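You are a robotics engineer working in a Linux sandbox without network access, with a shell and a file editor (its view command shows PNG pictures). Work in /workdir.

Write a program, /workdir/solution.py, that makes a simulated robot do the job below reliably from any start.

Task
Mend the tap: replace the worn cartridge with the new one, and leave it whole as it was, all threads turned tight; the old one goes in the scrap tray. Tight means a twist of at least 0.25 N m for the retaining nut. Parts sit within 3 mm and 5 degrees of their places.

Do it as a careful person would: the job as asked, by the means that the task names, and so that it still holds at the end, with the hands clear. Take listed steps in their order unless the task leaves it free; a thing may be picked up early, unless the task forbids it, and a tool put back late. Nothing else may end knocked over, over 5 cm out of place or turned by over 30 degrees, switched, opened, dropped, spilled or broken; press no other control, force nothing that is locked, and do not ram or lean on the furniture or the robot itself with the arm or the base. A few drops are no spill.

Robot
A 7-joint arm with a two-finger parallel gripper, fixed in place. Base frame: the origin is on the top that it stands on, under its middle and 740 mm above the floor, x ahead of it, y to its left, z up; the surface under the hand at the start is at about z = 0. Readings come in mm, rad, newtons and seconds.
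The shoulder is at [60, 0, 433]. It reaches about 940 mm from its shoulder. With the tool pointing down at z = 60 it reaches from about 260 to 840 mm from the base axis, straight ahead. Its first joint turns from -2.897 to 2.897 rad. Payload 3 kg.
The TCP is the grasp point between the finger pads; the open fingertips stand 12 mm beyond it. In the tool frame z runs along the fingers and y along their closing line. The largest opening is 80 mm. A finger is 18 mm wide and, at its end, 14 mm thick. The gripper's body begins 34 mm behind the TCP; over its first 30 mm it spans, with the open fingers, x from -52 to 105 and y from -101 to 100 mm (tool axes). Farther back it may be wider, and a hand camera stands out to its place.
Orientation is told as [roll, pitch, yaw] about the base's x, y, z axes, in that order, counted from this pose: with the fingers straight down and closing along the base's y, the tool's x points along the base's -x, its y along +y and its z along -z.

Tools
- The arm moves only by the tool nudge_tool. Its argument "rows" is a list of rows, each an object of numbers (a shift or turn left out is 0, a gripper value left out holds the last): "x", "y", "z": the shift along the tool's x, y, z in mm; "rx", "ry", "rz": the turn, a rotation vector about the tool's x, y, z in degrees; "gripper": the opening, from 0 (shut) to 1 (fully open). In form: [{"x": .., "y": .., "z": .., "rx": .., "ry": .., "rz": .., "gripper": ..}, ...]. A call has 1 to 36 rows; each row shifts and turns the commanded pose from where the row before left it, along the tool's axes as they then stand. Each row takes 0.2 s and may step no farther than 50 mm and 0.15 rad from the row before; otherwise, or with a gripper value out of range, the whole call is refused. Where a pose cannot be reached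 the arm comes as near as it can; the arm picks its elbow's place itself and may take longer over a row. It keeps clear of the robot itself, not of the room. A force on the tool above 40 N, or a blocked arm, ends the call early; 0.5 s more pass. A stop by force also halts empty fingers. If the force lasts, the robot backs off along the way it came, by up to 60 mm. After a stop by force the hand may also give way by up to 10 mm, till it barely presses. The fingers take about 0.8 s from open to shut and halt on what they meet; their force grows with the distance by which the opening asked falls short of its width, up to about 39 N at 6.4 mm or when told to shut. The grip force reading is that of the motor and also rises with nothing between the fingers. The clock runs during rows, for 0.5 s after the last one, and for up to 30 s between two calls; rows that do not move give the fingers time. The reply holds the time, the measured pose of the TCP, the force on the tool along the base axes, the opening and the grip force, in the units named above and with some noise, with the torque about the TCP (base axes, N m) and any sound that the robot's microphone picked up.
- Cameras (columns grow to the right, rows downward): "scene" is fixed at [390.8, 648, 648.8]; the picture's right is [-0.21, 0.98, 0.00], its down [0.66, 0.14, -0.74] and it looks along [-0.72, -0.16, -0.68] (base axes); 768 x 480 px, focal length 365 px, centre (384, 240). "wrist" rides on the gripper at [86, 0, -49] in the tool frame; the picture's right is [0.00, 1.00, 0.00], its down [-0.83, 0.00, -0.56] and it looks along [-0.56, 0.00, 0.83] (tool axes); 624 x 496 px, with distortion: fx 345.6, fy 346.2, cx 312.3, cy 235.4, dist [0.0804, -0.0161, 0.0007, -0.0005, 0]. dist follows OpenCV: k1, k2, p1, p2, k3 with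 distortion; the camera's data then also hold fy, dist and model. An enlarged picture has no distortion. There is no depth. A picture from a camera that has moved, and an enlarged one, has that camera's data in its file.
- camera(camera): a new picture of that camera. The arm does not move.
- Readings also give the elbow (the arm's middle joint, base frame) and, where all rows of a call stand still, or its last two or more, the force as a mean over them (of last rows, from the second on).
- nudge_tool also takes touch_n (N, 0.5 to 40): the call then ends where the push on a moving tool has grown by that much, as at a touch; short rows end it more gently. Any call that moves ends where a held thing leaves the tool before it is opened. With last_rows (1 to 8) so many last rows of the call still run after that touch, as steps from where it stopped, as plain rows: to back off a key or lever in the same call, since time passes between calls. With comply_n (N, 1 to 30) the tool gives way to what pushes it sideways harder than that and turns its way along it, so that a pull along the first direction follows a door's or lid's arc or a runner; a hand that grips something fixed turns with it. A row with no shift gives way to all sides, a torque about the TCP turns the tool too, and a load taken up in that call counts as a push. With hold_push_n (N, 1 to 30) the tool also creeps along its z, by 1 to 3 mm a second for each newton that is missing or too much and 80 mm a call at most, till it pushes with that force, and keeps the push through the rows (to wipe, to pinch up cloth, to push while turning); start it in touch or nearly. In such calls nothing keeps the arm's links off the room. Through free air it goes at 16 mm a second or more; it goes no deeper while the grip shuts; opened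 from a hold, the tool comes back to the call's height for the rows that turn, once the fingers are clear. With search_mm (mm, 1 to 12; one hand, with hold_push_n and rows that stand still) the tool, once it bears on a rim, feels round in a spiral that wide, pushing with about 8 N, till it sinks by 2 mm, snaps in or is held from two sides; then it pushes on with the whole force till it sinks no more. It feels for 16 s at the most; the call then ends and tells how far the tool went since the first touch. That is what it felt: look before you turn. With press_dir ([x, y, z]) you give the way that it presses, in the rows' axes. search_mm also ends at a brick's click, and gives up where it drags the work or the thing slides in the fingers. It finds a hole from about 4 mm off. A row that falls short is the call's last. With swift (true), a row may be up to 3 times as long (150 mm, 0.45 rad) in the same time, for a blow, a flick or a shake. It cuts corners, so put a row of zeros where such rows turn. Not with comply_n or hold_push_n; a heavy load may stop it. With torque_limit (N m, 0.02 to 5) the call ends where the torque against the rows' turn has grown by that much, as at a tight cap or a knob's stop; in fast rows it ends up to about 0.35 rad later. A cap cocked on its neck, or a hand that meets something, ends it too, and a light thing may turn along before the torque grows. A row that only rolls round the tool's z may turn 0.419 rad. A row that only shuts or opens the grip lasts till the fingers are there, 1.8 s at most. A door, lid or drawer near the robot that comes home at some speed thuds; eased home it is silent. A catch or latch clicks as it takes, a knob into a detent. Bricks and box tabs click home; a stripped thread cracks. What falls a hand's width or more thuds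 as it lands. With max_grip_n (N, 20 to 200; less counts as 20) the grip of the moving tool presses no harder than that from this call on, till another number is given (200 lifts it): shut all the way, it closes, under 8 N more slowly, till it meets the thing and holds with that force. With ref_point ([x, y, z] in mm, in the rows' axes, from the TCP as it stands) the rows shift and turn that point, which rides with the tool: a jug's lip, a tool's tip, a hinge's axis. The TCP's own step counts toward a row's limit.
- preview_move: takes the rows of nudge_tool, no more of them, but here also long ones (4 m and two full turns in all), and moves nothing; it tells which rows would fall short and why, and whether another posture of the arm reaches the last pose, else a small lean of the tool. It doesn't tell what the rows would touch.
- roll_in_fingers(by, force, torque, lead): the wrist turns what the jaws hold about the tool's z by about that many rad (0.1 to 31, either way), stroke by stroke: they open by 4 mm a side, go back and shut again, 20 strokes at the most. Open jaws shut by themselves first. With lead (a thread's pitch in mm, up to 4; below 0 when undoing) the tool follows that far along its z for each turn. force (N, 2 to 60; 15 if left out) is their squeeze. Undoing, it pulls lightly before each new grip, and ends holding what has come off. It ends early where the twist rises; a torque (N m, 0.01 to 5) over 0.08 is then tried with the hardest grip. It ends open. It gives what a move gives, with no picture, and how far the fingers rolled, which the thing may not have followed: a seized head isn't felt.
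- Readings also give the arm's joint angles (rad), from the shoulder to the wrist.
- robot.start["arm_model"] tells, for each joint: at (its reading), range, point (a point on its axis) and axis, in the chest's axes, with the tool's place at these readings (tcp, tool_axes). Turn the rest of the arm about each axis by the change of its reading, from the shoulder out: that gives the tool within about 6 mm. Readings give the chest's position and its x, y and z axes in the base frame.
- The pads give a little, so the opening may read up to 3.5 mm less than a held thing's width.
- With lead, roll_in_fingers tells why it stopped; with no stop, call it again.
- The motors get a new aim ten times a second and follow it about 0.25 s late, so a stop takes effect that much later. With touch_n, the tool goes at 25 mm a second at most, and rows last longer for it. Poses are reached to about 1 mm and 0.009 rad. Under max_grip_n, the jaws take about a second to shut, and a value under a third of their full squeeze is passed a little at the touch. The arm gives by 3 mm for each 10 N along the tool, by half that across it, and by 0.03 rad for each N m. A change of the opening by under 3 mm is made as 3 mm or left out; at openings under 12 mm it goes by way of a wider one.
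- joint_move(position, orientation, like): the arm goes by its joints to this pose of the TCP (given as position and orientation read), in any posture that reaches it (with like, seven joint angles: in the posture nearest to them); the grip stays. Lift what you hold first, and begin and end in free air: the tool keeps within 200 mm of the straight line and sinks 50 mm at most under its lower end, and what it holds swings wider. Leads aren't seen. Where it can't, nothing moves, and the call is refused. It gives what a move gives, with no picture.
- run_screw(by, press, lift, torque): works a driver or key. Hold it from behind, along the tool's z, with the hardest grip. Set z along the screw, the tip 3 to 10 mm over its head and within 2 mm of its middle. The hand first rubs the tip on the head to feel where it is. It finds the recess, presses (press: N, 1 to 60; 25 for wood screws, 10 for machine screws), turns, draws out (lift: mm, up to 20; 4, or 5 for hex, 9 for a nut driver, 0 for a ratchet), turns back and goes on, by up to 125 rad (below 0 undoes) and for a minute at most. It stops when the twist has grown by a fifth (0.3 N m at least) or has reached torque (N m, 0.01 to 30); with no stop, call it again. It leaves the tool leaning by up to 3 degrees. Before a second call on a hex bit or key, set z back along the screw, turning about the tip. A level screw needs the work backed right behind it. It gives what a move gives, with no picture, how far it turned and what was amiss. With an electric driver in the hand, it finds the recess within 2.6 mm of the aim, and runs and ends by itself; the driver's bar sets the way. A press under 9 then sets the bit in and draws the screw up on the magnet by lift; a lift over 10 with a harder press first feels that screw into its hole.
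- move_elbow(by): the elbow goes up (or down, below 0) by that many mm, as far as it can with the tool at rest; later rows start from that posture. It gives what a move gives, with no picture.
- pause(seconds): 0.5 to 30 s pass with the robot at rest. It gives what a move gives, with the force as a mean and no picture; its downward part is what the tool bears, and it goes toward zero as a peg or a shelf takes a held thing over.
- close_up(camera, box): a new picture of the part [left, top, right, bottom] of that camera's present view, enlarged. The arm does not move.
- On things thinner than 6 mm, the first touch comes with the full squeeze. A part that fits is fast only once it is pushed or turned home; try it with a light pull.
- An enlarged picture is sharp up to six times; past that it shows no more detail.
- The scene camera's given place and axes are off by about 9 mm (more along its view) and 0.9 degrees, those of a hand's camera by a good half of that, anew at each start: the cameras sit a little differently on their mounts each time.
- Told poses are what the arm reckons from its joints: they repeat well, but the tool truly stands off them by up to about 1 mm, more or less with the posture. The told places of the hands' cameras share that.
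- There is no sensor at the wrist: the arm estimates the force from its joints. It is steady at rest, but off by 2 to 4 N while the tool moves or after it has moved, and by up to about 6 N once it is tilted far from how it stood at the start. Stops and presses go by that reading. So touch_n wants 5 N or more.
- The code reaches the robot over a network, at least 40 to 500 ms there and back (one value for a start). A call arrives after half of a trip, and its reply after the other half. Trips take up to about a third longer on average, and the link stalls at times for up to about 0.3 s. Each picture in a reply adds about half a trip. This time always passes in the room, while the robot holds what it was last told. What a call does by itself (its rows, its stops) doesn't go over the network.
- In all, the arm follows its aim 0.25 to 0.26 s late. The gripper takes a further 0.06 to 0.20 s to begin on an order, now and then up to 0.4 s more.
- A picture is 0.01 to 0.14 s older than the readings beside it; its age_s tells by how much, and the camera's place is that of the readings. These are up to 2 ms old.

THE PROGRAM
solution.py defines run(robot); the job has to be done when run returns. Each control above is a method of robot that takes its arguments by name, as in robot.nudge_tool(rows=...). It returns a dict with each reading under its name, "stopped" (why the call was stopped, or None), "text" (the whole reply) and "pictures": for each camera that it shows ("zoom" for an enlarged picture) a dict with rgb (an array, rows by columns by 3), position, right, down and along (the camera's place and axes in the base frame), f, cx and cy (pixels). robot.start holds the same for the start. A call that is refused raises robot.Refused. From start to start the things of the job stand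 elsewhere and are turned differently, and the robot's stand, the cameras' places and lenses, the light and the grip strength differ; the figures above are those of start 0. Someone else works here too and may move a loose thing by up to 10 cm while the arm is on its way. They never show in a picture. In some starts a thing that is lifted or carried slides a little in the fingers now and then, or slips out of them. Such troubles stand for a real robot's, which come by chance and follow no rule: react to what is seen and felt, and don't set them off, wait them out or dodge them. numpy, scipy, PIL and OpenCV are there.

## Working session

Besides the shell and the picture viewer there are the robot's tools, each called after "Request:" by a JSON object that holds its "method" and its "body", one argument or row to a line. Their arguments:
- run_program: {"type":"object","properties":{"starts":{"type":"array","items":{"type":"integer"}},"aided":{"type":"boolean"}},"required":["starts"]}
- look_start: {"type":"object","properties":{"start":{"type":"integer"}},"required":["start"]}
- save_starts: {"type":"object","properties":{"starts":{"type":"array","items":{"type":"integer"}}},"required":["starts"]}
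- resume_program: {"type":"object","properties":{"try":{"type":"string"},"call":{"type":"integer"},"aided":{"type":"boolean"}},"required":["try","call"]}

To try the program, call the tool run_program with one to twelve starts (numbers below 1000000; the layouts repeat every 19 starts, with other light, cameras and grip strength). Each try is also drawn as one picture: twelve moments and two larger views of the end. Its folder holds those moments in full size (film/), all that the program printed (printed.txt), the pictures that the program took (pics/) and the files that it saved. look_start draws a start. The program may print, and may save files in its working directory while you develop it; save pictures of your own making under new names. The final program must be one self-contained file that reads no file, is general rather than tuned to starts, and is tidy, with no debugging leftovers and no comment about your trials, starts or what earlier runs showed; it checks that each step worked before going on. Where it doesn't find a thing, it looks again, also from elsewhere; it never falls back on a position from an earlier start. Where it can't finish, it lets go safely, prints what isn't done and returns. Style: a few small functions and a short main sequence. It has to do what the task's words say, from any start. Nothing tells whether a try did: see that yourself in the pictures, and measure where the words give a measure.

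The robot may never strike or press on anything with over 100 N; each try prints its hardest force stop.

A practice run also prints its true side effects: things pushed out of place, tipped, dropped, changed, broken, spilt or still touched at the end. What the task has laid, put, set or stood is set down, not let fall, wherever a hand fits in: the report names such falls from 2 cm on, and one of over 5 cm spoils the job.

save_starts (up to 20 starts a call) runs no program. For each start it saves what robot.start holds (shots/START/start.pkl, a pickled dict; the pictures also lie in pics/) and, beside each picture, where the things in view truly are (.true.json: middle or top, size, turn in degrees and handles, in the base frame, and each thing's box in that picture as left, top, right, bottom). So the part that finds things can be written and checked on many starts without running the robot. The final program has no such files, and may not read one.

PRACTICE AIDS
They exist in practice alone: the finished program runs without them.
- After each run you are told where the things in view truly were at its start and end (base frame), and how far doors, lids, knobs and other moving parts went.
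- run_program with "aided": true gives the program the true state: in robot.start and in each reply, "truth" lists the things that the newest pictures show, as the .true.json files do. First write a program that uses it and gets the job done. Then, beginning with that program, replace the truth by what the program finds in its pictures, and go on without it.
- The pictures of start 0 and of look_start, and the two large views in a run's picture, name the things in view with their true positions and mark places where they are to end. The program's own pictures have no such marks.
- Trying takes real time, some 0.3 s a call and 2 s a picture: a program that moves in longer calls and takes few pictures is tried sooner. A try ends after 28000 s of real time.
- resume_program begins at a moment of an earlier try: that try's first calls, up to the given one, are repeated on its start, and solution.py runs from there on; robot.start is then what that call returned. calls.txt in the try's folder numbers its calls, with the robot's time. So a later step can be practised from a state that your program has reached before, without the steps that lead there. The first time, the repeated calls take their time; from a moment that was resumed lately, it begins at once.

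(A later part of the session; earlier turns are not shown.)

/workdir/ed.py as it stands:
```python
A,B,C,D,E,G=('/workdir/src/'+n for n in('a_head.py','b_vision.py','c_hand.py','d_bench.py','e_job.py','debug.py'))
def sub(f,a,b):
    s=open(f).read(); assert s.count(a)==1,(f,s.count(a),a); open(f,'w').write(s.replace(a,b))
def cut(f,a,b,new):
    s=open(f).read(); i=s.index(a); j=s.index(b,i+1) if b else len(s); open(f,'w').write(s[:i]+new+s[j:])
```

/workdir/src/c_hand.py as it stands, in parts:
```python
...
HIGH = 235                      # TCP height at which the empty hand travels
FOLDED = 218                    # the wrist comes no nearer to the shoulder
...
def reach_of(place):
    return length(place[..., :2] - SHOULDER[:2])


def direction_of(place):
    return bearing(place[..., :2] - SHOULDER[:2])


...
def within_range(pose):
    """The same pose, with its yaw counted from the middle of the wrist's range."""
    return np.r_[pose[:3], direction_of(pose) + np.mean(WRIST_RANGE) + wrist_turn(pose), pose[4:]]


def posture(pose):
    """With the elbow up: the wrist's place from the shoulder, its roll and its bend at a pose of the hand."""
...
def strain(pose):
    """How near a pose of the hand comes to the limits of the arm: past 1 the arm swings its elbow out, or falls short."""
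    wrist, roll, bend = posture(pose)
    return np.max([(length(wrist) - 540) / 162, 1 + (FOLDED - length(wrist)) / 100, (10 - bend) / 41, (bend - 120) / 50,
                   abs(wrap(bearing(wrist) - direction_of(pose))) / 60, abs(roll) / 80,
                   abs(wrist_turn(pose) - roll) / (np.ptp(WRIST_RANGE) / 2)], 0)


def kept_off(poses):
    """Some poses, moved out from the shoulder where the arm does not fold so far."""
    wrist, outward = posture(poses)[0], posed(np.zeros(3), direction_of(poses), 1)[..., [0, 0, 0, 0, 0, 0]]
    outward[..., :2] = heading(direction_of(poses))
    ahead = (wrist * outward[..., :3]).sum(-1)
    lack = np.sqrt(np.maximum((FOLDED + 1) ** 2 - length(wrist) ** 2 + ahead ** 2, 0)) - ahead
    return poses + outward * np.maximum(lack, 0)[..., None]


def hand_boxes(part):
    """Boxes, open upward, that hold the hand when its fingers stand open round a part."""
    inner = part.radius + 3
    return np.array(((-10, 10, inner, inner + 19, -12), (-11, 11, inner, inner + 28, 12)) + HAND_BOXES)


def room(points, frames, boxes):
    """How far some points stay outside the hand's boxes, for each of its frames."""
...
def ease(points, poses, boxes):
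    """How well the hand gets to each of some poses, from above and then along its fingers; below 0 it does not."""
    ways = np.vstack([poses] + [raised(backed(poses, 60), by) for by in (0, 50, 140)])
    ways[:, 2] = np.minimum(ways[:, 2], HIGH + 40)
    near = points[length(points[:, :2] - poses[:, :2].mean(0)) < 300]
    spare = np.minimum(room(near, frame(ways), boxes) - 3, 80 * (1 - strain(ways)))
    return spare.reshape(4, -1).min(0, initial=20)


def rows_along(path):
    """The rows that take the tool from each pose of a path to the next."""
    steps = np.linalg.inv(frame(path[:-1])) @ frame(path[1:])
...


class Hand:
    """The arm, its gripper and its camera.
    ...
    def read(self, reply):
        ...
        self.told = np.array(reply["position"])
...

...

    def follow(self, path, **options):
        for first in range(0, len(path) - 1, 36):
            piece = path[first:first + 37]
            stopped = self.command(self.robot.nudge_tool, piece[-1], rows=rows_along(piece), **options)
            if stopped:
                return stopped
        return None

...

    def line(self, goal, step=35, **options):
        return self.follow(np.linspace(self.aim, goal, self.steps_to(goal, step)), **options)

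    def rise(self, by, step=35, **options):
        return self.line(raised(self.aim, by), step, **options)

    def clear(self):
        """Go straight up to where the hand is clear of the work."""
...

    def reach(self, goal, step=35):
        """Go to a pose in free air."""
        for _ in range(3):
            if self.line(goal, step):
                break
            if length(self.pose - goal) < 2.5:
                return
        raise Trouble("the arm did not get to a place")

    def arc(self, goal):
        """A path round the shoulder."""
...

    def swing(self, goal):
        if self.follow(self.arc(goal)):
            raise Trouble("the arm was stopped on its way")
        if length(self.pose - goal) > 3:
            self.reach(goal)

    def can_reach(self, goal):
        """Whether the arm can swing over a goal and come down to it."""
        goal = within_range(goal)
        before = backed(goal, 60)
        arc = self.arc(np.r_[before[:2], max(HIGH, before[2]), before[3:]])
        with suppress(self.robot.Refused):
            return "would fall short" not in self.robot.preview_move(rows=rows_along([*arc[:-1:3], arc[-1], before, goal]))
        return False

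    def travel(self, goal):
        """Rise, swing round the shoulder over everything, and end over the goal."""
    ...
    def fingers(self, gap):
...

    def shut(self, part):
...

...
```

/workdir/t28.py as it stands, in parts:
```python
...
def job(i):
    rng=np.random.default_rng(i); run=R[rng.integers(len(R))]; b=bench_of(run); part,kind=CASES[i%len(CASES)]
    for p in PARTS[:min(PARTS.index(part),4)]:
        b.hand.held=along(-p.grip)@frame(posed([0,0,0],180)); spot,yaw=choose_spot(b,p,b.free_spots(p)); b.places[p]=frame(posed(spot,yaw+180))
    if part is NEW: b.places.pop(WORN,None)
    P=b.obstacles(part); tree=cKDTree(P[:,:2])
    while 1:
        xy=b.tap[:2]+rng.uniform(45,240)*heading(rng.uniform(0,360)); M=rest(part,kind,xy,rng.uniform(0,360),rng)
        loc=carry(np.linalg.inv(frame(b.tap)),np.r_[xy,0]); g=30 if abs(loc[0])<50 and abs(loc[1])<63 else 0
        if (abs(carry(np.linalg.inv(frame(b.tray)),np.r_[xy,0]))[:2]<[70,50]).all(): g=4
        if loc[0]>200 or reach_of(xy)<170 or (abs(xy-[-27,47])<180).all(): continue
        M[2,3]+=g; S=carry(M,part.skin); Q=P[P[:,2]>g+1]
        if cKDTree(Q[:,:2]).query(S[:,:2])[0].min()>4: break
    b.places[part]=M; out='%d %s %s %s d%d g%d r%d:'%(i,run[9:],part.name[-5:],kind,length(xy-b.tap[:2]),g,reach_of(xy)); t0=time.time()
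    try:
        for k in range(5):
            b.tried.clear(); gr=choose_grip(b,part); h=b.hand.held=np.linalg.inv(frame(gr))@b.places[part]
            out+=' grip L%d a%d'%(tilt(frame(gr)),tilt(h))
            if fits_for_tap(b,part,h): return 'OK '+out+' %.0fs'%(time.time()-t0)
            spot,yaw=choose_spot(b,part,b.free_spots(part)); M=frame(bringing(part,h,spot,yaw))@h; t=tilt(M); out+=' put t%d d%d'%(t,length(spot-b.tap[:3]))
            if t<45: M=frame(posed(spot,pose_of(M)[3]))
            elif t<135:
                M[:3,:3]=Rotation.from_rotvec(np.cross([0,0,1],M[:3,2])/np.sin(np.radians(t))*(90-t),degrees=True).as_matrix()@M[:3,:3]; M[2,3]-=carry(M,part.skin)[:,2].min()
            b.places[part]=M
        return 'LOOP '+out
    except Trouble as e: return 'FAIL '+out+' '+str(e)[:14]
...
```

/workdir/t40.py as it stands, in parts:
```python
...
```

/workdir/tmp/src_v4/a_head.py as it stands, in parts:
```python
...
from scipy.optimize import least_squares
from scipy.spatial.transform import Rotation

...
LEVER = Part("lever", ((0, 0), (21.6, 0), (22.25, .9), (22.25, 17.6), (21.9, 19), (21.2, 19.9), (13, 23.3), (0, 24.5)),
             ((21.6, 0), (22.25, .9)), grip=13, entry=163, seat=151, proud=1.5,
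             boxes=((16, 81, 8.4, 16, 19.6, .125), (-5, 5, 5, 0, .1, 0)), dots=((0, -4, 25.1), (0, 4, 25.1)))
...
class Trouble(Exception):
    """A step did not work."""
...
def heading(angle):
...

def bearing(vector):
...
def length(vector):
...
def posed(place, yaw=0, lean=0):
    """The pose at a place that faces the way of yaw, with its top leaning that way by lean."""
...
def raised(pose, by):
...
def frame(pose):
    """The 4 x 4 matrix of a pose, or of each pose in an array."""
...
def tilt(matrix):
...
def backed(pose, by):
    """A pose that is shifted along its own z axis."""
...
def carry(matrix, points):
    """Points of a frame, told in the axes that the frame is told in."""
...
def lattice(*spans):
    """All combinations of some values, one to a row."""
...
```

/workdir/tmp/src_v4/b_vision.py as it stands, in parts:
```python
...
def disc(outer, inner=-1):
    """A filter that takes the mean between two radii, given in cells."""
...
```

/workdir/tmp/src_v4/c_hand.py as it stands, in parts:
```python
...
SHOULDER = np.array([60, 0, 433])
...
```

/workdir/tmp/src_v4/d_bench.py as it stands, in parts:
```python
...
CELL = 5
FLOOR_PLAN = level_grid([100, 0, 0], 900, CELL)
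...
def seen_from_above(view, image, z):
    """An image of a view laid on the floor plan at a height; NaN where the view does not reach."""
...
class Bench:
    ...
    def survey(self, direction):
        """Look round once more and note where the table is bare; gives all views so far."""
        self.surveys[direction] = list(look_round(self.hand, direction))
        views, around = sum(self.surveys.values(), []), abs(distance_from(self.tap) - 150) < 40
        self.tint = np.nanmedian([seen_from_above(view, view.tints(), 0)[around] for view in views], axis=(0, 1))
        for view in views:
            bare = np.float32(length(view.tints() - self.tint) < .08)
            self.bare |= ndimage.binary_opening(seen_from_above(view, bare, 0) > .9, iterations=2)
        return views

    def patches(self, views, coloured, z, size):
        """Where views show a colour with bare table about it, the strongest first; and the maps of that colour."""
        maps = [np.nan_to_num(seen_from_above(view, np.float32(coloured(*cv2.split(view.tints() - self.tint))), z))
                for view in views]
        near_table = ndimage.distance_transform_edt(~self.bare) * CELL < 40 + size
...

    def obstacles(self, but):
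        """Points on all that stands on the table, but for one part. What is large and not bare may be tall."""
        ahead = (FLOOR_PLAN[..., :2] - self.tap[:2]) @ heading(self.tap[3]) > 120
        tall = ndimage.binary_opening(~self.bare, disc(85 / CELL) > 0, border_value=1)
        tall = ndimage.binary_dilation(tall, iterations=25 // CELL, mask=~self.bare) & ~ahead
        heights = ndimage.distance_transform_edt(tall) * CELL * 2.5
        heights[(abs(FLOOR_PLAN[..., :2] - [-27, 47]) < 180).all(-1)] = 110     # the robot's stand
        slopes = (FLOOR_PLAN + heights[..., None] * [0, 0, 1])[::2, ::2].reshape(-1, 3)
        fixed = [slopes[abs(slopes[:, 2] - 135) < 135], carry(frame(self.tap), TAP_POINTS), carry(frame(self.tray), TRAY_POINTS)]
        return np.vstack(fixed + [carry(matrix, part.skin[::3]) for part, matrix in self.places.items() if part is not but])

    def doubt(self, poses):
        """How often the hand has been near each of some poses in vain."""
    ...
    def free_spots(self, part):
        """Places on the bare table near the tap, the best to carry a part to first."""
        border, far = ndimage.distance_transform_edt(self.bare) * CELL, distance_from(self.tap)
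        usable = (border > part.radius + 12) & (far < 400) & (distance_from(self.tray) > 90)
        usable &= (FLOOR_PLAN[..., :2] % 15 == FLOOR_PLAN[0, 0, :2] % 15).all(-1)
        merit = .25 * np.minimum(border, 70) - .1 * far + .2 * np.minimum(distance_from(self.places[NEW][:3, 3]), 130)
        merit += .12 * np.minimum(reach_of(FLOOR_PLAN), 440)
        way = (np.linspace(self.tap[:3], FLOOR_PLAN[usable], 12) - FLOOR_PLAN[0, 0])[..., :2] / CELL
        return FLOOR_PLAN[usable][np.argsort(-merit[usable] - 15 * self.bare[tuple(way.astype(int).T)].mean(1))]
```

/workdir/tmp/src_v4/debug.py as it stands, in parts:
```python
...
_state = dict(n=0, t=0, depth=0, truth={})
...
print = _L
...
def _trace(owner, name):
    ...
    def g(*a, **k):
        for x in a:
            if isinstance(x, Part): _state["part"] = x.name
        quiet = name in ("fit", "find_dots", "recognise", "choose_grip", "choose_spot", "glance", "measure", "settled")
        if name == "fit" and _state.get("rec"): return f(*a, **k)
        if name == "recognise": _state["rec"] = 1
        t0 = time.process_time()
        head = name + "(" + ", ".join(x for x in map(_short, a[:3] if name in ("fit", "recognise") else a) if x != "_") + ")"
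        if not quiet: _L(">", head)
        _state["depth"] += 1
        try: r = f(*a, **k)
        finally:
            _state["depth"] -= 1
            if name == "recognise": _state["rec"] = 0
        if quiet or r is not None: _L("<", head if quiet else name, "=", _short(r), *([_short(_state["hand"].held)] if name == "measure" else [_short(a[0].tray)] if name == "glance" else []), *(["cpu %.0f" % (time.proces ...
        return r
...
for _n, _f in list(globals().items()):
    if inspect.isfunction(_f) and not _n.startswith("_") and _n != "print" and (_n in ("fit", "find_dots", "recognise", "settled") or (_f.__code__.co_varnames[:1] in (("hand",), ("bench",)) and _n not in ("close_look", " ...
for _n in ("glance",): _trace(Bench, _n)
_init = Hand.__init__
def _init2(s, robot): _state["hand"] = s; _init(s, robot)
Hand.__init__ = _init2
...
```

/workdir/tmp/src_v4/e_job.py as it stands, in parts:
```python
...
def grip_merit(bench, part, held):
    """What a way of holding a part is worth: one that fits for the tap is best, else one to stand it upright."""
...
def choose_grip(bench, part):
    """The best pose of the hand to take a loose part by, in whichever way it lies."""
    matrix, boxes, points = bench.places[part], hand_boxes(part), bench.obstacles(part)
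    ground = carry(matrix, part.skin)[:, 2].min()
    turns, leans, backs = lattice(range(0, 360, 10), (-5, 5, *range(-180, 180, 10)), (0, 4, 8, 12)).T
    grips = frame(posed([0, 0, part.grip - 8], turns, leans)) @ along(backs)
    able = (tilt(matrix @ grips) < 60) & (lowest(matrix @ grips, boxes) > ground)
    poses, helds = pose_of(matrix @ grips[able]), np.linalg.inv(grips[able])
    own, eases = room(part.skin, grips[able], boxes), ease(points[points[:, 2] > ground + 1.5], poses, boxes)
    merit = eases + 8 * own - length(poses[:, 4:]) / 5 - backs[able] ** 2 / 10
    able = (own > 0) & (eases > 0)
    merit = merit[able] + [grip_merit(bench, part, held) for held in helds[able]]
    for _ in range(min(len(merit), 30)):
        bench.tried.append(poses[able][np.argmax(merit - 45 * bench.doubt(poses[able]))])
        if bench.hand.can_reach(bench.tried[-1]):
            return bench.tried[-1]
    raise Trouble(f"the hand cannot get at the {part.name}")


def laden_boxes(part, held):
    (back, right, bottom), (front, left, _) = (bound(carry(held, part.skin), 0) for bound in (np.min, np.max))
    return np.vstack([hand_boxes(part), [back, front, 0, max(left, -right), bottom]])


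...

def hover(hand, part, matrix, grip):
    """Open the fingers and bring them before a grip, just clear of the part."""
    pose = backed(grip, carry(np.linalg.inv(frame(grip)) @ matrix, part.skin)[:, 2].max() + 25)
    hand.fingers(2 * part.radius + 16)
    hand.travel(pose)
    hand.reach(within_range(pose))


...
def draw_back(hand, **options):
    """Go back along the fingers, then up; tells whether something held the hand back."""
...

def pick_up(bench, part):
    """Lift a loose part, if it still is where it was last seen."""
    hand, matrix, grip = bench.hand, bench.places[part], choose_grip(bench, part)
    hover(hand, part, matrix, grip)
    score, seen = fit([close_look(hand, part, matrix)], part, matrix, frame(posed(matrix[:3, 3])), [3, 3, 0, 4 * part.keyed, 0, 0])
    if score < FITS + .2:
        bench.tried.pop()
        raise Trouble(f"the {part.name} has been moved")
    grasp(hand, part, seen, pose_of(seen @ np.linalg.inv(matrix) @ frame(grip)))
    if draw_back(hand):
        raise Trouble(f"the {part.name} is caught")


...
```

```bash
cd /workdir; python3 - <<'E'
from ed import *
cut(C,'def kept_off','def hand_boxes','''def kept_off(poses):
    """Some poses, moved out from the shoulder where the arm does not fold so far."""
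    wrist, outward = posture(poses)[0], heading(direction_of(poses))
    ahead = (wrist[..., :2] * outward).sum(-1)
    lack = np.sqrt(np.maximum((FOLDED + 1) ** 2 - length(wrist) ** 2 + ahead ** 2, 0)) - ahead
    return np.concatenate([poses[..., :2] + outward * np.maximum(lack, 0)[..., None], poses[..., 2:]], -1)


''')
sub(C,'''def hand_boxes(part):
    """Boxes, open upward, that hold the hand when its fingers stand open round a part."""
    inner = part.radius + 3
''','''def hand_boxes(part=None):
    """Boxes, open upward, that hold the hand when its fingers stand open round a part, or are shut."""
    inner = part.radius + 3 if part else -4
''')
sub(C,'''    ways = np.vstack([poses] + [raised(backed(poses, 60), by) for by in (0, 50, 140)])
    ways[:, 2] = np.minimum(ways[:, 2], HIGH + 40)
''','''    above = np.vstack([raised(backed(poses, 60), by) for by in (50, 140)])
    above[:, 2] = np.minimum(above[:, 2], HIGH + 40)
    ways = np.vstack([poses, backed(poses, 60), kept_off(above)])
''')
sub(C,'''    def follow(self, path, **options):
''','''    def follow(self, path, **options):
        path = np.vstack([path[0], kept_off(path[1:])])
''')
sub(C,"def line(self, goal, step=35,","def line(self, goal, step=30,")
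sub(C,"def rise(self, by, step=35,","def rise(self, by, step=30,")
sub(C,'''    def reach(self, goal, step=35):
        """Go to a pose in free air."""
        for _ in range(3):
            if self.line(goal, step):
                break
            if length(self.pose - goal) < 2.5:
''','''    def reach(self, goal):
        """Go to a pose in free air."""
        for _ in range(3):
            if self.line(goal):
                break
            if length(self.pose - kept_off(goal)) < 2.5:
''')
sub(C,"        if length(self.pose - goal) > 3:\n","        if length(self.pose - kept_off(goal)) > 3:\n")
sub(C,"arc = self.arc(np.r_[before[:2], max(HIGH, before[2]), before[3:]])","arc = kept_off(self.arc(np.r_[before[:2], max(HIGH, before[2]), before[3:]]))")
# surroundings
sub(D,'''    def obstacles(self, but):
        """Points on all that stands on the table, but for one part. What is large and not bare may be tall."""
        ahead = (FLOOR_PLAN[..., :2] - self.tap[:2]) @ heading(self.tap[3]) > 120
        tall = ndimage.binary_opening(~self.bare, disc(85 / CELL) > 0, border_value=1)
        tall = ndimage.binary_dilation(tall, iterations=25 // CELL, mask=~self.bare) & ~ahead
        heights = ndimage.distance_transform_edt(tall) * CELL * 2.5
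''','''    def obstacles(self, but):
        """Points on all that stands on the table, but for one part."""
        heights = ndimage.distance_transform_edt(self.tall) * CELL * 2.5
''')
sub(D,'''            self.bare |= ndimage.binary_opening(seen_from_above(view, bare, 0) > .9, iterations=2)
        return views
''','''            self.bare |= ndimage.binary_opening(seen_from_above(view, bare, 0) > .9, iterations=2)
        large = ndimage.binary_opening(~self.bare, disc(85 / CELL) > 0, border_value=1)
        large = ndimage.binary_dilation(large, iterations=25 // CELL, mask=~self.bare)
        ahead = (FLOOR_PLAN[..., :2] - self.tap[:2]) @ heading(self.tap[3]) > 120
        self.floor, self.tall = large & ahead, large & ~ahead
        return views
''')
sub(D,'''        """Look round once more and note where the table is bare; gives all views so far."""''','''        """Look round once more and note where the table is bare; gives all views so far.

        What is large and not bare is the floor if it lies ahead of the tap, and elsewhere may be tall.
        """''')
sub(D,'''        """Places on the bare table near the tap, the best to carry a part to first."""''','''        """Places on the bare table, near the tap and away from the edge, the best to carry a part to first."""''')
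sub(D,'''        merit += .12 * np.minimum(reach_of(FLOOR_PLAN), 440)
''','''        merit += .12 * np.minimum(reach_of(FLOOR_PLAN), 440)
        merit += .5 * np.minimum(ndimage.distance_transform_edt(~self.floor) * CELL, 190 if part is LEVER else 110)
''')
E
export OMP_NUM_THREADS=1; python3 t40.py
```

```text
19       r365 edge 220 tray  -33  374 new -108  178 sh  -53 -361|   16  178 h  44 |  106  118 | -118   28 |  106  283
21       r398 edge 215 tray   -2  169 new  -78  301 sh -263 -298| -158  131 h-164 |  111 -108 | -143   71 | -173  206
20       r386 edge 215 tray   26  225 new  -71  382 sh -119 -367| -113  127 h   0 | -145   10 |  109  117 | -124  244
22       r601 edge 215 tray -108  118 new  -49  273 sh  -56  598| -127  -87 h-155 |   31  156 | -191  -23 |  105  146
23       r386 edge 215 tray  -98  125 new -106  264 sh -164 -350|   29  200 h  30 |  104  125 |   43  275 | -135  -25
24       r410 edge 215 tray  -83  193 new   45  244 sh -213 -350| -139   49 h-164 |  115  109 |  115 -115 |   55  139
25       r324 edge 215 tray    5  184 new -120  142 sh  -69 -317| -159  273 h -29 |  116  146 | -158   39 |  105  284
27       r438 edge 210 tray -112  122 new   79  115 sh -264 -349|    4  245 h  15 |  109 -114 | -115   -9 |  110 -204
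29       r334 edge 210 tray -111  262 new   60  167 sh -106 -316| -102  125 h -90 | -166   61 |  -38  146 |   46  294
30       r368 edge 215 tray  -51  223 new  -64  374 sh  -22 -368| -163   63 h   0 |   80  137 | -131  -10 |   90  211
31       r360 edge 215 tray -125  128 new   64  279 sh -169 -318|  -69  293 h  45 |   58  145 |  -16  219 |  132  135
32       r368 edge 215 tray   25  242 new  -67  427 sh  -21 -368| -120  126 h   0 |  113  105 | -120   42 |  -88  201
33       r339 edge 215 tray   52  187 new -173  189 sh -121 -316| -166   40 h   0 | -113  114 |  -81  273 |  -80  337
34       r648 edge 215 tray  -40  187 new   -2  341 sh -257  595| -125  -15 h 156 | -125 -100 | -157   79 |  107  111
1        r386 edge 215 tray   25  224 new  -70  386 sh -120 -366| -104  138 h -14 | -136    0 |  107  118 | -126  244
10       r335 edge 210 tray -111  263 new   57  169 sh -105 -318| -102  123 h -90 | -165   60 |   57  303 |  -27  155
12       r361 edge 215 tray -125  128 new   69  282 sh -171 -318|  -78  282 h  44 |   59  144 |  -14  218 |  122  101
14       r341 edge 215 tray   51  187 new -175  186 sh -120 -319| -167   37 h   0 | -115  112 |  -73  282 | -147  313
15       r651 edge 215 tray  -39  186 new   -1  344 sh -256  598| -136   -2 h 171 | -136  -87 | -136   61 |  107  114
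17       r390 edge 220 tray  -98  148 new   56  120 sh -152 -359|   21  270 h  30 | -143    0 |  111  225 |  -39  315
2        r399 edge 215 tray   -3  171 new  -78  301 sh -264 -298| -159  131 h-165 |  110 -109 | -144   71 | -173  206
4        r386 edge 215 tray  -99  123 new -106  265 sh -162 -350|   29  200 h  30 |  104  126 |   43  276 | -134  -24
5        r412 edge 215 tray  -84  194 new   44  248 sh -214 -352| -139   47 h-164 |  115  108 |  115 -116 |   55  153
6        r326 edge 215 tray    3  185 new -118  144 sh  -72 -318| -150  282 h -29 |  114  144 | -160   38 |  114  293
7        r340 edge 215 tray  -48  161 new  -94   -7 sh -121 -318|   21  314 h-149 |  106  124 |  106  230 |  105  315
8        r439 edge 215 tray -112  122 new   75  119 sh -263 -351|    5  243 h  30 |  110 -115 | -114  -11 |  110  244
```

```bash
cd /workdir; python3 - <<'E'
from ed import *
sub(E,'''def laden_boxes(part, held):
    (back''','''def laden_boxes(part, held):
    """The hand's boxes and one round its part; the lever gets room to topple over its handle."""
    (back''')
sub(E,"[back, front, 0, max(left, -right), bottom]","[back - 60 * (part is LEVER), front, 0, max(left, -right), bottom]")
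sub(E,'''    """The best pose of the hand to take a loose part by, in whichever way it lies."""''','''    """The best pose of the hand to take a loose part by, in whichever way it lies; None if there is no room."""''')
cut(E,"    merit = merit[able] + [grip_merit","def laden_boxes",'''    return best_within_reach(bench, poses[able], merit[able] + [grip_merit(bench, part, held) for held in helds[able]])


def best_within_reach(bench, poses, merit):
    """The best of some poses that the arm gets to, and that it has not been to in vain."""
    for _ in range(min(len(merit), 30)):
        bench.tried.append(poses[np.argmax(merit - 45 * bench.doubt(poses))])
        if bench.hand.can_reach(bench.tried[-1]):
            return bench.tried[-1]
    return None


def choose_drag(bench, part):
    """A pose with the shut fingertips on a part's top, and a short way from there into the open."""
    skin, body = (carry(bench.places[part], points) for points in (part.skin, part.body))
    top = np.r_[(body.min(0) + body.max(0))[:2] / 2, body[:, 2].max()]
    points = bench.obstacles(part)
    points = points[points[:, 2] > skin[:, 2].min() + 1.5]
    walls, ways = KDTree(np.vstack([points, FLOOR_PLAN[bench.floor]])[:, :2]), 32 * heading(np.arange(0, 360, 15))
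    spare = np.array([[walls.query(skin[:, :2] + share * way)[0].min() for share in (.25, .5, 1)] for way in ways])
    way = np.r_[ways[np.argmax(np.minimum(spare, 45).sum(1) - abs(reach_of(top[:2] + ways) - 480) / 2)], 0, 0, 0, 0]
    leans = lattice(range(0, 360, 15), range(-30, 31, 10))
    poses = backed(posed(top - way[:3] / 4, *leans.T), 12)
    points = np.vstack([points, skin[skin[:, 2] > top[2] + 4]])
    eases = np.minimum(*(ease(points, poses + share * way, hand_boxes()) for share in (0, 1)))
    return best_within_reach(bench, poses[eases > 0], (eases - abs(leans[:, 1]) / 2)[eases > 0]), way


''')
cut(E,"def pick_up","    hover(hand, part, matrix, grip)\n    score",'''def drag(bench, part):
    """Press the shut fingertips on a part that they cannot get round, and draw it a little into the open."""
    hand, (pose, way) = bench.hand, choose_drag(bench, part)
    if pose is None:
        raise Trouble(f"the hand cannot get at the {part.name}")
    pose = within_range(pose)
    hand.fingers(0)
    hand.travel(backed(pose, 40))
    hand.reach(backed(pose, 40))
    if not hand.line(backed(pose, 6), touch_n=8):
        hand.line(backed(pose, -9), 1.5, touch_n=6)
        hand.line(hand.aim + way, 4, touch_n=15)
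    draw_back(hand)


def pick_up(bench, part):
    """Lift a loose part, if it still is where it was last seen."""
    hand, matrix, grip = bench.hand, bench.places[part], choose_grip(bench, part)
    if grip is None:
        drag(bench, part)
        raise Trouble(f"the {part.name} had to be drawn into the open")
''')
sub(A,"from scipy.spatial.transform","from scipy.spatial import KDTree\nfrom scipy.spatial.transform")
s=open('t28.py').read()
s=s.replace("for k in range(5):\n            b.tried.clear(); gr=choose_grip(b,part);","""for k in range(9):
            b.tried.clear(); gr=choose_grip(b,part)
            if gr is None:
                p,w=choose_drag(b,part)
                if p is None: raise Trouble('no drag')
                M=b.places[part].copy(); M[:3,3]+=w[:3]*(.5 if kind=='side' and part is not LEVER else 1); out+=' drag L%d w%d'%(tilt(frame(p)),bearing(w)); b.places[part]=M
                loc=carry(np.linalg.inv(frame(b.tap))@M,[0,0,part.height/2])
                if g==30 and (abs(loc[0])>55 or abs(loc[1])>68): M[:3,3]+=w[:3]*.8; M[2,3]-=30; g=0
                continue
           """)
open('t28.py','w').write(s)
E
export OMP_NUM_THREADS=1; python3 t40.py | cut -c1-9,60-; python3 t28.py $(grep -v ^OK tmp/t28.txt | cut -d' ' -f2) | cut -c1-190
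```

```text
19        -361|   16  178 h  44 |  106  118 | -118   28 |  106  283
21        -298| -158  131 h-119 |  111 -108 | -113   86 | -173  206
20        -367|  -71  149 h-134 | -134    0 |  109  117 | -124  244
22         598| -127  -87 h-155 |   31  156 | -191  -23 |  105  146
23        -350|   29  200 h  30 |  104  125 |   43  275 | -135  -25
24        -350| -139   64 h -74 |  115  109 |  115 -115 |   55  139
25        -317| -159  273 h  45 |  116  146 | -158   39 |  105  284
27        -349|    4  245 h  15 |  109 -114 | -115   -9 |  110 -204
29        -316| -102  125 h -90 | -166   61 |  -38  146 |   46  294
30        -368| -131   95 h -90 |   80  137 |   90  232 | -163  190
31        -318|  -69  293 h  45 |   58  145 |  -16  219 |  132  135
32        -368|  -77  148 h-105 |  113  105 | -120  233 | -130   31
33        -316| -134   72 h-120 |  -81  273 |  -81  125 | -133  326
34         595| -125  -79 h 156 | -125   26 |  107  111 | -168   90
1         -366|  -62  139 h-119 | -146   -9 |  107  118 | -126  244
10        -318| -102  123 h -90 | -165   60 |   57  303 |  -27  155
12        -318|  -78  282 h  44 |   59  144 |  -14  218 |  122  101
14        -319| -136   69 h-119 |  -73  282 |  -83  122 | -137  324
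15         598| -125  -76 h 156 | -125   29 | -167 -118 | -167   93
17        -359|   21  270 h  30 | -143    0 |  111  225 |  -39  315
2         -298| -144  101 h -75 |  110 -109 | -188  161 |  110  115
4         -350|   29  200 h  30 |  104  126 |   43  276 | -134  -24
5         -352| -139   62 h -74 |  115  108 |  115 -116 |   55  153
6         -318| -139  293 h  15 |  114  144 | -160   38 |  114  293
7         -318|   21  314 h -59 |  106  124 |   95  219 |  105  315
8         -351|    5  243 h  30 |  110 -115 | -114  -11 |  110  244
OK 2 4 lever side d103 g0 r468: drag L29 w-30 grip L14 a79 put t89 d277 grip L10 a79 put t27 d292 grip L0 a0 7s
FAIL 3 4 lever 119 d63 g30 r322: no drag
FAIL 8 15 g nut up d117 g0 r751: no drag
OK 15 7 lever down d112 g0 r263: grip L6 a169 put t180 d317 grip L20 a160 put t105 d305 grip L9 a80 put t27 d354 grip L0 a0 18s
OK 27 19 ridge side d106 g0 r453: drag L19 w119 drag L0 w135 drag L0 w150 drag L0 w165 grip L33 a59 put t4 d146 grip L0 a0 3s
OK 29 7 lever down d143 g0 r207: grip L20 a160 put t130 d319 grip L9 a79 put t27 d354 grip L0 a0 22s
OK 31 1 lever 119 d58 g30 r340: drag L19 w-90 grip L26 a119 put t89 d362 grip L0 a90 put t35 d184 grip L0 a0 23s
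OK 37 23 g nut down d174 g4 r516: drag L0 w150 grip L9 a170 put t115 d340 grip L30 a60 put t5 d178 grip L0 a0 17s
OK 38 25 g nut side d122 g0 r217: drag L19 w105 drag L19 w90 drag L9 w75 grip L20 a110 put t90 d303 grip L31 a60 put t5 d151 grip L0 a0 15s
OK 40 1 ridge side d180 g0 r524: grip L30 a59 put t4 d173 grip L0 a0 5s
FAIL 46 34 dome up d227 g0 r840: no drag
FAIL 58 34 lever side d209 g0 r851: no drag
OK 66 7 g nut side d180 g0 r520: grip L16 a90 put t34 d332 grip L0 a0 5s
OK 73 4 lever 119 d56 g30 r338: drag L19 w105 grip L12 a110 put t89 d203 grip L41 a49 put t3 d279 grip L0 a0 7s
OK 82 15 ridge side d65 g30 r631: drag L0 w-135 grip L24 a89 put t89 d172 grip L9 a80 put t90 d142 grip L30 a59 put t4 d264 grip L0 a0 16s
LOOP 83 17 ridge side d53 g30 r340: drag L9 w-135 drag L0 w-135 drag L19 w-165 drag L19 w75 drag L9 w90 drag L0 w90 drag L0 w90 drag L9 w90 drag L9 w90
OK 86 7 lever side d116 g0 r344: drag L19 w-105 grip L20 a90 put t90 d336 grip L14 a80 put t27 d354 grip L0 a0 3s
OK 88 34 dome up d182 g4 r466: drag L0 w180 grip L0 a0 2s
OK 93 7 g nut down d150 g0 r241: grip L10 a170 put t114 d380 grip L31 a59 put t4 d312 grip L0 a0 13s
FAIL 98 29 lever up d61 g30 r273: no drag
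OK 100 17 lever side d179 g0 r569: drag L0 w90 grip L14 a79 put t25 d300 grip L0 a0 7s
FAIL 101 29 lever 119 d234 g0 r198: no drag
OK 111 33 ridge side d122 g0 r433: drag L29 w-30 grip L50 a140 put t89 d368 grip L30 a59 put t4 d191 grip L0 a0 14s
OK 116 25 dome up d215 g0 r496: grip L0 a0 1s
OK 120 29 g nut up d56 g30 r284: grip L20 a19 put t0 d298 grip L0 a0 5s
OK 125 32 ridge side d197 g0 r324: grip L31 a59 put t4 d222 grip L0 a0 7s
OK 131 33 dome down d162 g0 r184: drag L19 w-45 grip L29 a149 put t95 d239 grip L22 a69 put t14 d347 grip L0 a0 19s
OK 136 8 g nut side d58 g30 r454: drag L9 w29 drag L9 w29 grip L20 a90 put t34 d247 grip L0 a0 4s
```

```bash
cd /workdir; export OMP_NUM_THREADS=1; cat > t41.py <<'E'
import t28
from t28 import *
ims=[]
def spy(b,part):
    P=b.obstacles(part); im=np.dstack([b.bare*np.uint8(90)+b.floor*np.uint8(40)]*3).copy()
    for p in P: im[tuple(((p-FLOOR_PLAN[0,0])[:2]/CELL).astype(int))]=(0,min(255,int(p[2]*1.5)),255)
    for p in carry(b.places[part],part.skin): im[tuple(((p-FLOOR_PLAN[0,0])[:2]/CELL).astype(int))]=(255,255,0)
    im[tuple(((SHOULDER-FLOOR_PLAN[0,0])[:2]/CELL).astype(int))]=(255,255,255)
    i,j=((b.tap[:2]-FLOOR_PLAN[0,0,:2])/CELL).astype(int); ims.append(cv2.resize(cv2.getRectSubPix(im,(140,140),(int(j),int(i))),None,fx=3,fy=3,interpolation=0))
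    raise Trouble('x')
t28.choose_grip=spy
for i in (3,8,46,98,83,101): job(i)
cv2.imwrite('tmp/a.png',np.vstack([np.hstack(ims[:3]),np.hstack(ims[3:])]))
E
python3 t41.py && echo ok
```

```text
ok
```

View /workdir/tmp/a.png

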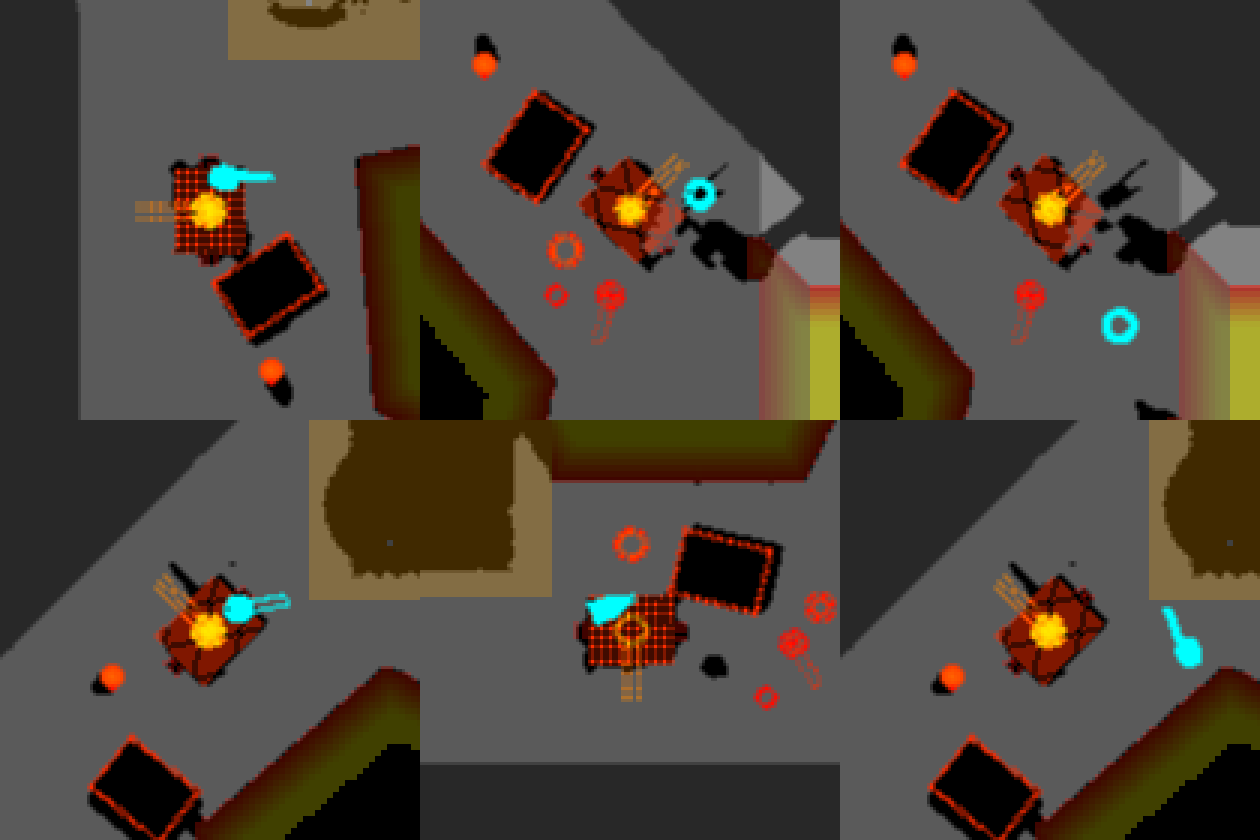

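```bash
cd /workdir; export OMP_NUM_THREADS=1; cat > t42.py <<'E'
import t28
from t28 import *
def spy(b,part):
    P=b.obstacles(part); M=b.places[part]; P=P[P[:,2]>1.5]; P=P[length(P[:,:2]-M[:2,3])<300]
    print(carry(np.linalg.inv(frame(b.tap)),M[:3,3]),direction_of(M[:3,3]),b.tap)
    for yaw in range(0,360,20):
        p=posed(M[:3,3]+[0,0,part.grip],np.array([yaw])); W=np.vstack([p,raised(p,60),raised(p,110),raised(p,200)])
        print(yaw,room(P,frame(W),hand_boxes(part)).round(),strain(W).round(2))
    raise Trouble('x')
t28.choose_grip=spy
job(8)
E
python3 t42.py
```

```text
[ 98.97 -63.19   0.  ] 73.22618153497037 [ 302.12  604.54    0.   -224.98   -0.     -0.  ]
0 [-16.  -2.  13.  61.] [0.94 0.85 0.82 0.82]
20 [-10.  -2.  13.  64.] [0.94 0.85 0.8  0.76]
40 [-6.  9. 24. 54.] [0.94 0.85 0.8  0.76]
60 [-6. 28. 35. 68.] [0.94 0.85 0.8  0.76]
80 [-4. 13. 25. 82.] [0.94 0.85 0.8  0.76]
100 [-9. -0. 16. 90.] [0.94 0.85 0.8  0.76]
120 [-24.   3.  16.  85.] [0.94 0.85 0.8  0.76]
140 [-24.   3.  32.  71.] [0.94 0.85 0.8  0.76]
160 [-22.   5.  27.  54.] [0.94 0.85 0.8  0.76]
180 [-16.  -2.  13.  61.] [0.94 0.85 0.8  0.76]
200 [-10.  -2.  13.  64.] [0.94 0.85 0.8  0.76]
220 [-8.  9. 24. 54.] [0.94 0.85 0.8  0.76]
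240 [-13.  20.  31.  68.] [0.94 0.85 0.84 0.84]
260 [-10.  21.  32.  82.] [0.98 0.98 0.98 0.98]
280 [-9.  5. 32. 90.] [1.12 1.12 1.12 1.12]
300 [-24.   3.  32.  85.] [1.23 1.23 1.23 1.23]
320 [-24.   3.  31.  71.] [1.09 1.09 1.09 1.09]
340 [-22.   5.  27.  54.] [0.95 0.95 0.95 0.95]
```

```bash
cd /workdir; python3 - <<'E'
from ed import *
sub(G,'''_init = Hand.__init__
''','''INJECT = .8
_rng = np.random.default_rng()
_do, _follow = do, Hand.follow
def do(bench, step, part):
    _state["bench"], _state["rho"] = bench, (_rng.uniform(3, 200) if _rng.random() < INJECT else None)
    return _do(bench, step, part)
def _follow2(s, path, **o):
    rho = _state.get("rho")
    if rho and s.load and not o and path[:, 2].min() > 170:
        fine = np.vstack([np.linspace(a, b, 8)[:-1] for a, b in zip(path, path[1:])] + [path[-1]])
        side = length(fine[:, :2] - _state["bench"].tap[:2]) > rho
        if (side != side[0]).any():
            k = int(np.argmax(side != side[0])); _state["rho"] = None
            way = np.vstack([path[:k // 7 + 1], fine[k], fine[min(k + 3, len(fine) - 1)]])
            rows = rows_along(kept_off(way)); rows[-1]["gripper"] = min((s.load + 16) / 80, 1)
            s.robot.nudge_tool(rows=rows[-36:] + [{"x": 0}])
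            print("INJECT", _state.get("part"), carry(np.linalg.inv(frame(_state["bench"].tap)), fine[k, :3]).round())
            s.read(s.robot.nudge_tool(rows=[{"gripper": 0}])); s.aim = s.pose.copy()
            raise Trouble("a part slipped out of the fingers")
    return _follow(s, path, **o)
Hand.follow = _follow2
_init = Hand.__init__
''')
sub(G,'"grip_merit", "fit_in_hand")','"grip_merit", "fit_in_hand", "best_within_reach")')
sub(G,'"choose_grip", "choose_spot", "glance"','"choose_grip", "choose_spot", "choose_drag", "glance"')
E
./build.sh
```

```text
1316 final.py
```

Request:
{"method": "run_program", "body": {
  "starts": [6,7,9,13],
  "aided": true
}}

```text
start 6: the program ran to its end; ended at 4401 s after 1763 calls; force stops 0; side effects: tap limiter on the floor; tap cartridge worn was dropped, not set down; tap cartridge was dropped, not set down; tap nut was dropped, not set down; picture: runs/036_start6/film.png
truly, at the start (base frame, mm): new cartridge middle [347.0, 372.0, 37.0], turned 140.0 degrees; cover dome middle [335.0, 174.0, 126.0], turned 45.0 degrees; mixer lever middle [356.0, 153.0, 167.0], turned 45.0 degrees; scrap tray top [469.0, 302.0, 4.0], turned -158.0 degrees; tap leaflet middle [167.0, 477.0, 133.0], turned 52.0 degrees; scrap tray middle [469.0, 302.0, 14.0], turned -158.0 degrees
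truly, at the end (base frame, mm): new cartridge middle [336.0, 173.0, 129.0], turned 43.0 degrees; retaining nut middle [335.0, 174.0, 122.0], turned -149.0 degrees; cover dome middle [489.0, 166.0, 22.0], turned -47.0 degrees; mixer lever middle [464.0, 463.0, 15.0], turned 47.0 degrees; worn cartridge middle [450.0, 295.0, 41.0], turned -140.0 degrees; scrap tray top [474.0, 304.0, 4.0], turned -158.0 degrees; scrap tray middle [474.0, 304.0, 14.0], turned -158.0 degrees; tap leaflet middle [167.0, 478.0, 133.0], turned 52.0 degrees
157 INJECT limiter ring [-121.   37.  193.]
159 Trying again, as a part slipped out of the fingers.
355 INJECT retaining nut [-56.  19. 235.]
357 Trying again, as a part slipped out of the fingers.
498 INJECT worn cartridge [  7.  36. 239.]
500 Trying again, as a part slipped out of the fingers.
722 INJECT new cartridge [-50.  74. 223.]
724 Trying again, as a part slipped out of the fingers.
834 Trying again, as the new cartridge does not lie right in the fingers.
936 Trying again, as the new cartridge does not lie right in the fingers.
1103 INJECT retaining nut [-119.   18.  206.]
1104 Trying again, as a part slipped out of the fingers.
1370 INJECT limiter ring [  6.  19. 193.]
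1371 Trying again, as a part slipped out of the fingers.
1539 Trying again, as the hand cannot get at the limiter ring.
1709 Trying again, as the hand cannot get at the limiter ring.
1922 Trying again, as the limiter ring had to be drawn into the open.
2089 Trying again, as the hand cannot get at the limiter ring.
2264 Trying again, as the hand cannot get at the limiter ring.
2572 Trying again, as the hand cannot get at the limiter ring.
2742 Trying again, as the hand cannot get at the limiter ring.
2939 Trying again, as the limiter ring had to be drawn into the open.
2994 Trying again, as the limiter ring had to be drawn into the open.
3043 Trying again, as the limiter ring had to be drawn into the open.
3376 Trying again, as the limiter ring had to be drawn into the open.
3703 Trying again, as the limiter ring had to be drawn into the open.
4004 Trying again, as the limiter ring had to be drawn into the open.
4201 Trying again, as the hand cannot get at the limiter ring.
4399 Trying again, as the limiter ring had to be drawn into the open.
4401 Stopped, as the limiter ring had to be drawn into the open. Not done: refit the limiter ring, refit the dome, refit the lever
returned

start 7: the program ran to its end; ended at 678 s after 302 calls; force stops 0; side effects: none; picture: runs/036_start7/film.png
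truly, at the start (base frame, mm): new cartridge middle [288.0, 201.0, 37.0], turned -16.0 degrees; cover dome middle [370.0, 139.0, 126.0], turned 45.0 degrees; mixer lever middle [392.0, 117.0, 167.0], turned 45.0 degrees; scrap tray top [450.0, 287.0, 4.0], turned -35.0 degrees
truly, at the end (base frame, mm): new cartridge middle [288.0, 201.0, 37.0], turned -16.0 degrees; limiter ring middle [477.0, 176.0, 5.0], turned -75.0 degrees; retaining nut middle [370.0, 139.0, 122.0], turned 45.0 degrees; cover dome middle [534.0, 151.0, 22.0], turned 141.0 degrees; mixer lever middle [639.0, 348.0, 15.0], turned 95.0 degrees; worn cartridge middle [371.0, 138.0, 129.0], turned 45.0 degrees; scrap tray top [450.0, 287.0, 4.0], turned -35.0 degrees; scrap tray middle [450.0, 287.0, 14.0], turned -35.0 degrees; tap leaflet middle [339.0, 488.0, 133.0], turned 46.0 degrees
64 INJECT lever [ 24. 196. 193.]
66 Trying again, as a part slipped out of the fingers.
105 Trying again, as the lever has been moved.
221 INJECT limiter ring [ 32.  73. 193.]
222 Trying again, as a part slipped out of the fingers.
240 Trying again, as the hand cannot get at the limiter ring.
268 Trying again, as the hand cannot get at the limiter ring.
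299 Trying again, as the hand cannot get at the limiter ring.
329 Trying again, as the hand cannot get at the limiter ring.
359 Trying again, as the hand cannot get at the limiter ring.
389 Trying again, as the hand cannot get at the limiter ring.
417 Trying again, as the hand cannot get at the limiter ring.
448 Trying again, as the hand cannot get at the limiter ring.
479 Trying again, as the hand cannot get at the limiter ring.
510 Trying again, as the hand cannot get at the limiter ring.
542 Trying again, as the hand cannot get at the limiter ring.
575 Trying again, as the hand cannot get at the limiter ring.
607 Trying again, as the hand cannot get at the limiter ring.
638 Trying again, as the hand cannot get at the limiter ring.
666 Trying again, as the hand cannot get at the limiter ring.
678 Stopped, as the hand cannot get at the limiter ring. Not done: park the limiter ring, park the retaining nut, scrap the worn cartridge, refit the new cartridge, refit the retaining nut, refit the limiter ring, refit the dome, refit the lever
returned

start 9: the program ran to its end; ended at 4597 s after 1741 calls; force stops 2, the hardest at 40 N; side effects: none; picture: runs/036_start9/film.png
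truly, at the start (base frame, mm): new cartridge middle [689.0, 513.0, 37.0], turned 20.0 degrees; cover dome middle [371.0, 209.0, 126.0], turned 45.0 degrees; mixer lever middle [392.0, 188.0, 167.0], turned 45.0 degrees; scrap tray top [440.0, 451.0, 4.0], turned -107.0 degrees; tap leaflet middle [131.0, 475.0, 133.0], turned 45.0 degrees; scrap tray middle [440.0, 451.0, 14.0], turned -107.0 degrees
truly, at the end (base frame, mm): new cartridge middle [689.0, 513.0, 37.0], turned 20.0 degrees; limiter ring middle [371.0, 209.0, 140.0], turned 45.0 degrees; retaining nut middle [371.0, 209.0, 122.0], turned 45.0 degrees; cover dome middle [283.0, 797.0, 28.0], turned 144.0 degrees; mixer lever middle [539.0, 300.0, 15.0], turned 5.0 degrees; worn cartridge middle [372.0, 208.0, 129.0], turned 45.0 degrees; scrap tray top [440.0, 451.0, 4.0], turned -107.0 degrees; scrap tray middle [440.0, 451.0, 14.0], turned -107.0 degrees
63 INJECT lever [ 21. 108. 193.]
65 Trying again, as a part slipped out of the fingers.
151 INJECT dome [-29.  19. 209.]
153 Trying again, as a part slipped out of the fingers.
669 Trying again, as the dome has been moved.
1168 Trying again, as the dome has been moved.
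1695 Trying again, as the dome has been moved.
2230 Trying again, as the dome has been moved.
2602 Trying again, as the hand cannot get at the dome.
3108 Trying again, as the dome has been moved.
3650 Trying again, as the dome has been moved.
4155 Trying again, as the dome has been moved.
4596 Stopped, as the dome was not found. Not done: park the dome, park the limiter ring, park the retaining nut, scrap the worn cartridge, refit the new cartridge, refit the retaining nut, refit the limiter ring, refit the dome, refit the lever
returned

start 13: the program ran to its end; ended at 7498 s after 2754 calls; force stops 0; side effects: tap nut on the floor; tap cartridge worn was dropped, not set down; tap nut was dropped, not set down; tap cartridge was dropped, not set down; picture: runs/036_start13/film.png
truly, at the start (base frame, mm): new cartridge middle [592.0, 601.0, 37.0], turned -127.0 degrees; cover dome middle [335.0, 245.0, 126.0], turned 45.0 degrees; mixer lever middle [356.0, 224.0, 167.0], turned 45.0 degrees; scrap tray top [526.0, 399.0, 4.0], turned -99.0 degrees
truly, at the end (base frame, mm): new cartridge middle [336.0, 244.0, 129.0], turned 44.0 degrees; limiter ring middle [489.0, 271.0, 5.0], turned 147.0 degrees; retaining nut middle [1362.0, -282.0, -726.0], turned -87.0 degrees; cover dome middle [361.0, 404.0, 28.0], turned 90.0 degrees; mixer lever middle [525.0, 201.0, 15.0], turned -8.0 degrees; worn cartridge middle [538.0, 400.0, 41.0], turned 34.0 degrees; scrap tray top [538.0, 401.0, 4.0], turned -97.0 degrees; scrap tray middle [538.0, 401.0, 14.0], turned -97.0 degrees
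89 INJECT lever [-36.  81. 193.]
91 Trying again, as a part slipped out of the fingers.
263 INJECT dome [-41.  37. 208.]
265 Trying again, as a part slipped out of the fingers.
472 Trying again, as the dome had to be drawn into the open.
569 INJECT limiter ring [  6.  11. 193.]
570 Trying again, as a part slipped out of the fingers.
840 INJECT retaining nut [-50.  34. 235.]
841 Trying again, as a part slipped out of the fingers.
1020 INJECT worn cartridge [  8.  40. 235.]
1022 Trying again, as a part slipped out of the fingers.
1073 Trying again, as the worn cartridge has been moved.
1127 Trying again, as the worn cartridge has been moved.
1181 Trying again, as the worn cartridge has been moved.
1233 Trying again, as the worn cartridge has been moved.
1286 Trying again, as the worn cartridge has been moved.
1430 Trying again, as the new cartridge does not lie right in the fingers.
1486 INJECT new cartridge [-48. 122. 222.]
1488 Trying again, as a part slipped out of the fingers.
1615 Trying again, as the new cartridge had to be drawn into the open.
1684 Trying again, as the new cartridge had to be drawn into the open.
1745 Trying again, as the new cartridge does not lie right in the fingers.
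1838 Trying again, as the new cartridge does not lie right in the fingers.
2208 Trying again, as the retaining nut has been moved.
2647 Trying again, as the retaining nut has been moved.
3007 Trying again, as the hand cannot get at the retaining nut.
3392 Trying again, as the hand cannot get at the retaining nut.
3790 Trying again, as the hand cannot get at the retaining nut.
4184 Trying again, as the hand cannot get at the retaining nut.
4540 Trying again, as the hand cannot get at the retaining nut.
4921 Trying again, as the hand cannot get at the retaining nut.
5024 Trying again, as the retaining nut has been moved.
5407 Trying again, as the retaining nut has been moved.
5774 Trying again, as the hand cannot get at the retaining nut.
6160 Trying again, as the retaining nut has been moved.
6539 Trying again, as the retaining nut has been moved.
6972 Trying again, as the retaining nut has been moved.
7322 Trying again, as the hand cannot get at the retaining nut.
7492 Trying again, as the fingers missed the retaining nut.
7497 Stopped, as the fingers missed the retaining nut. Not done: refit the retaining nut, refit the limiter ring, refit the dome, refit the lever
returned
```

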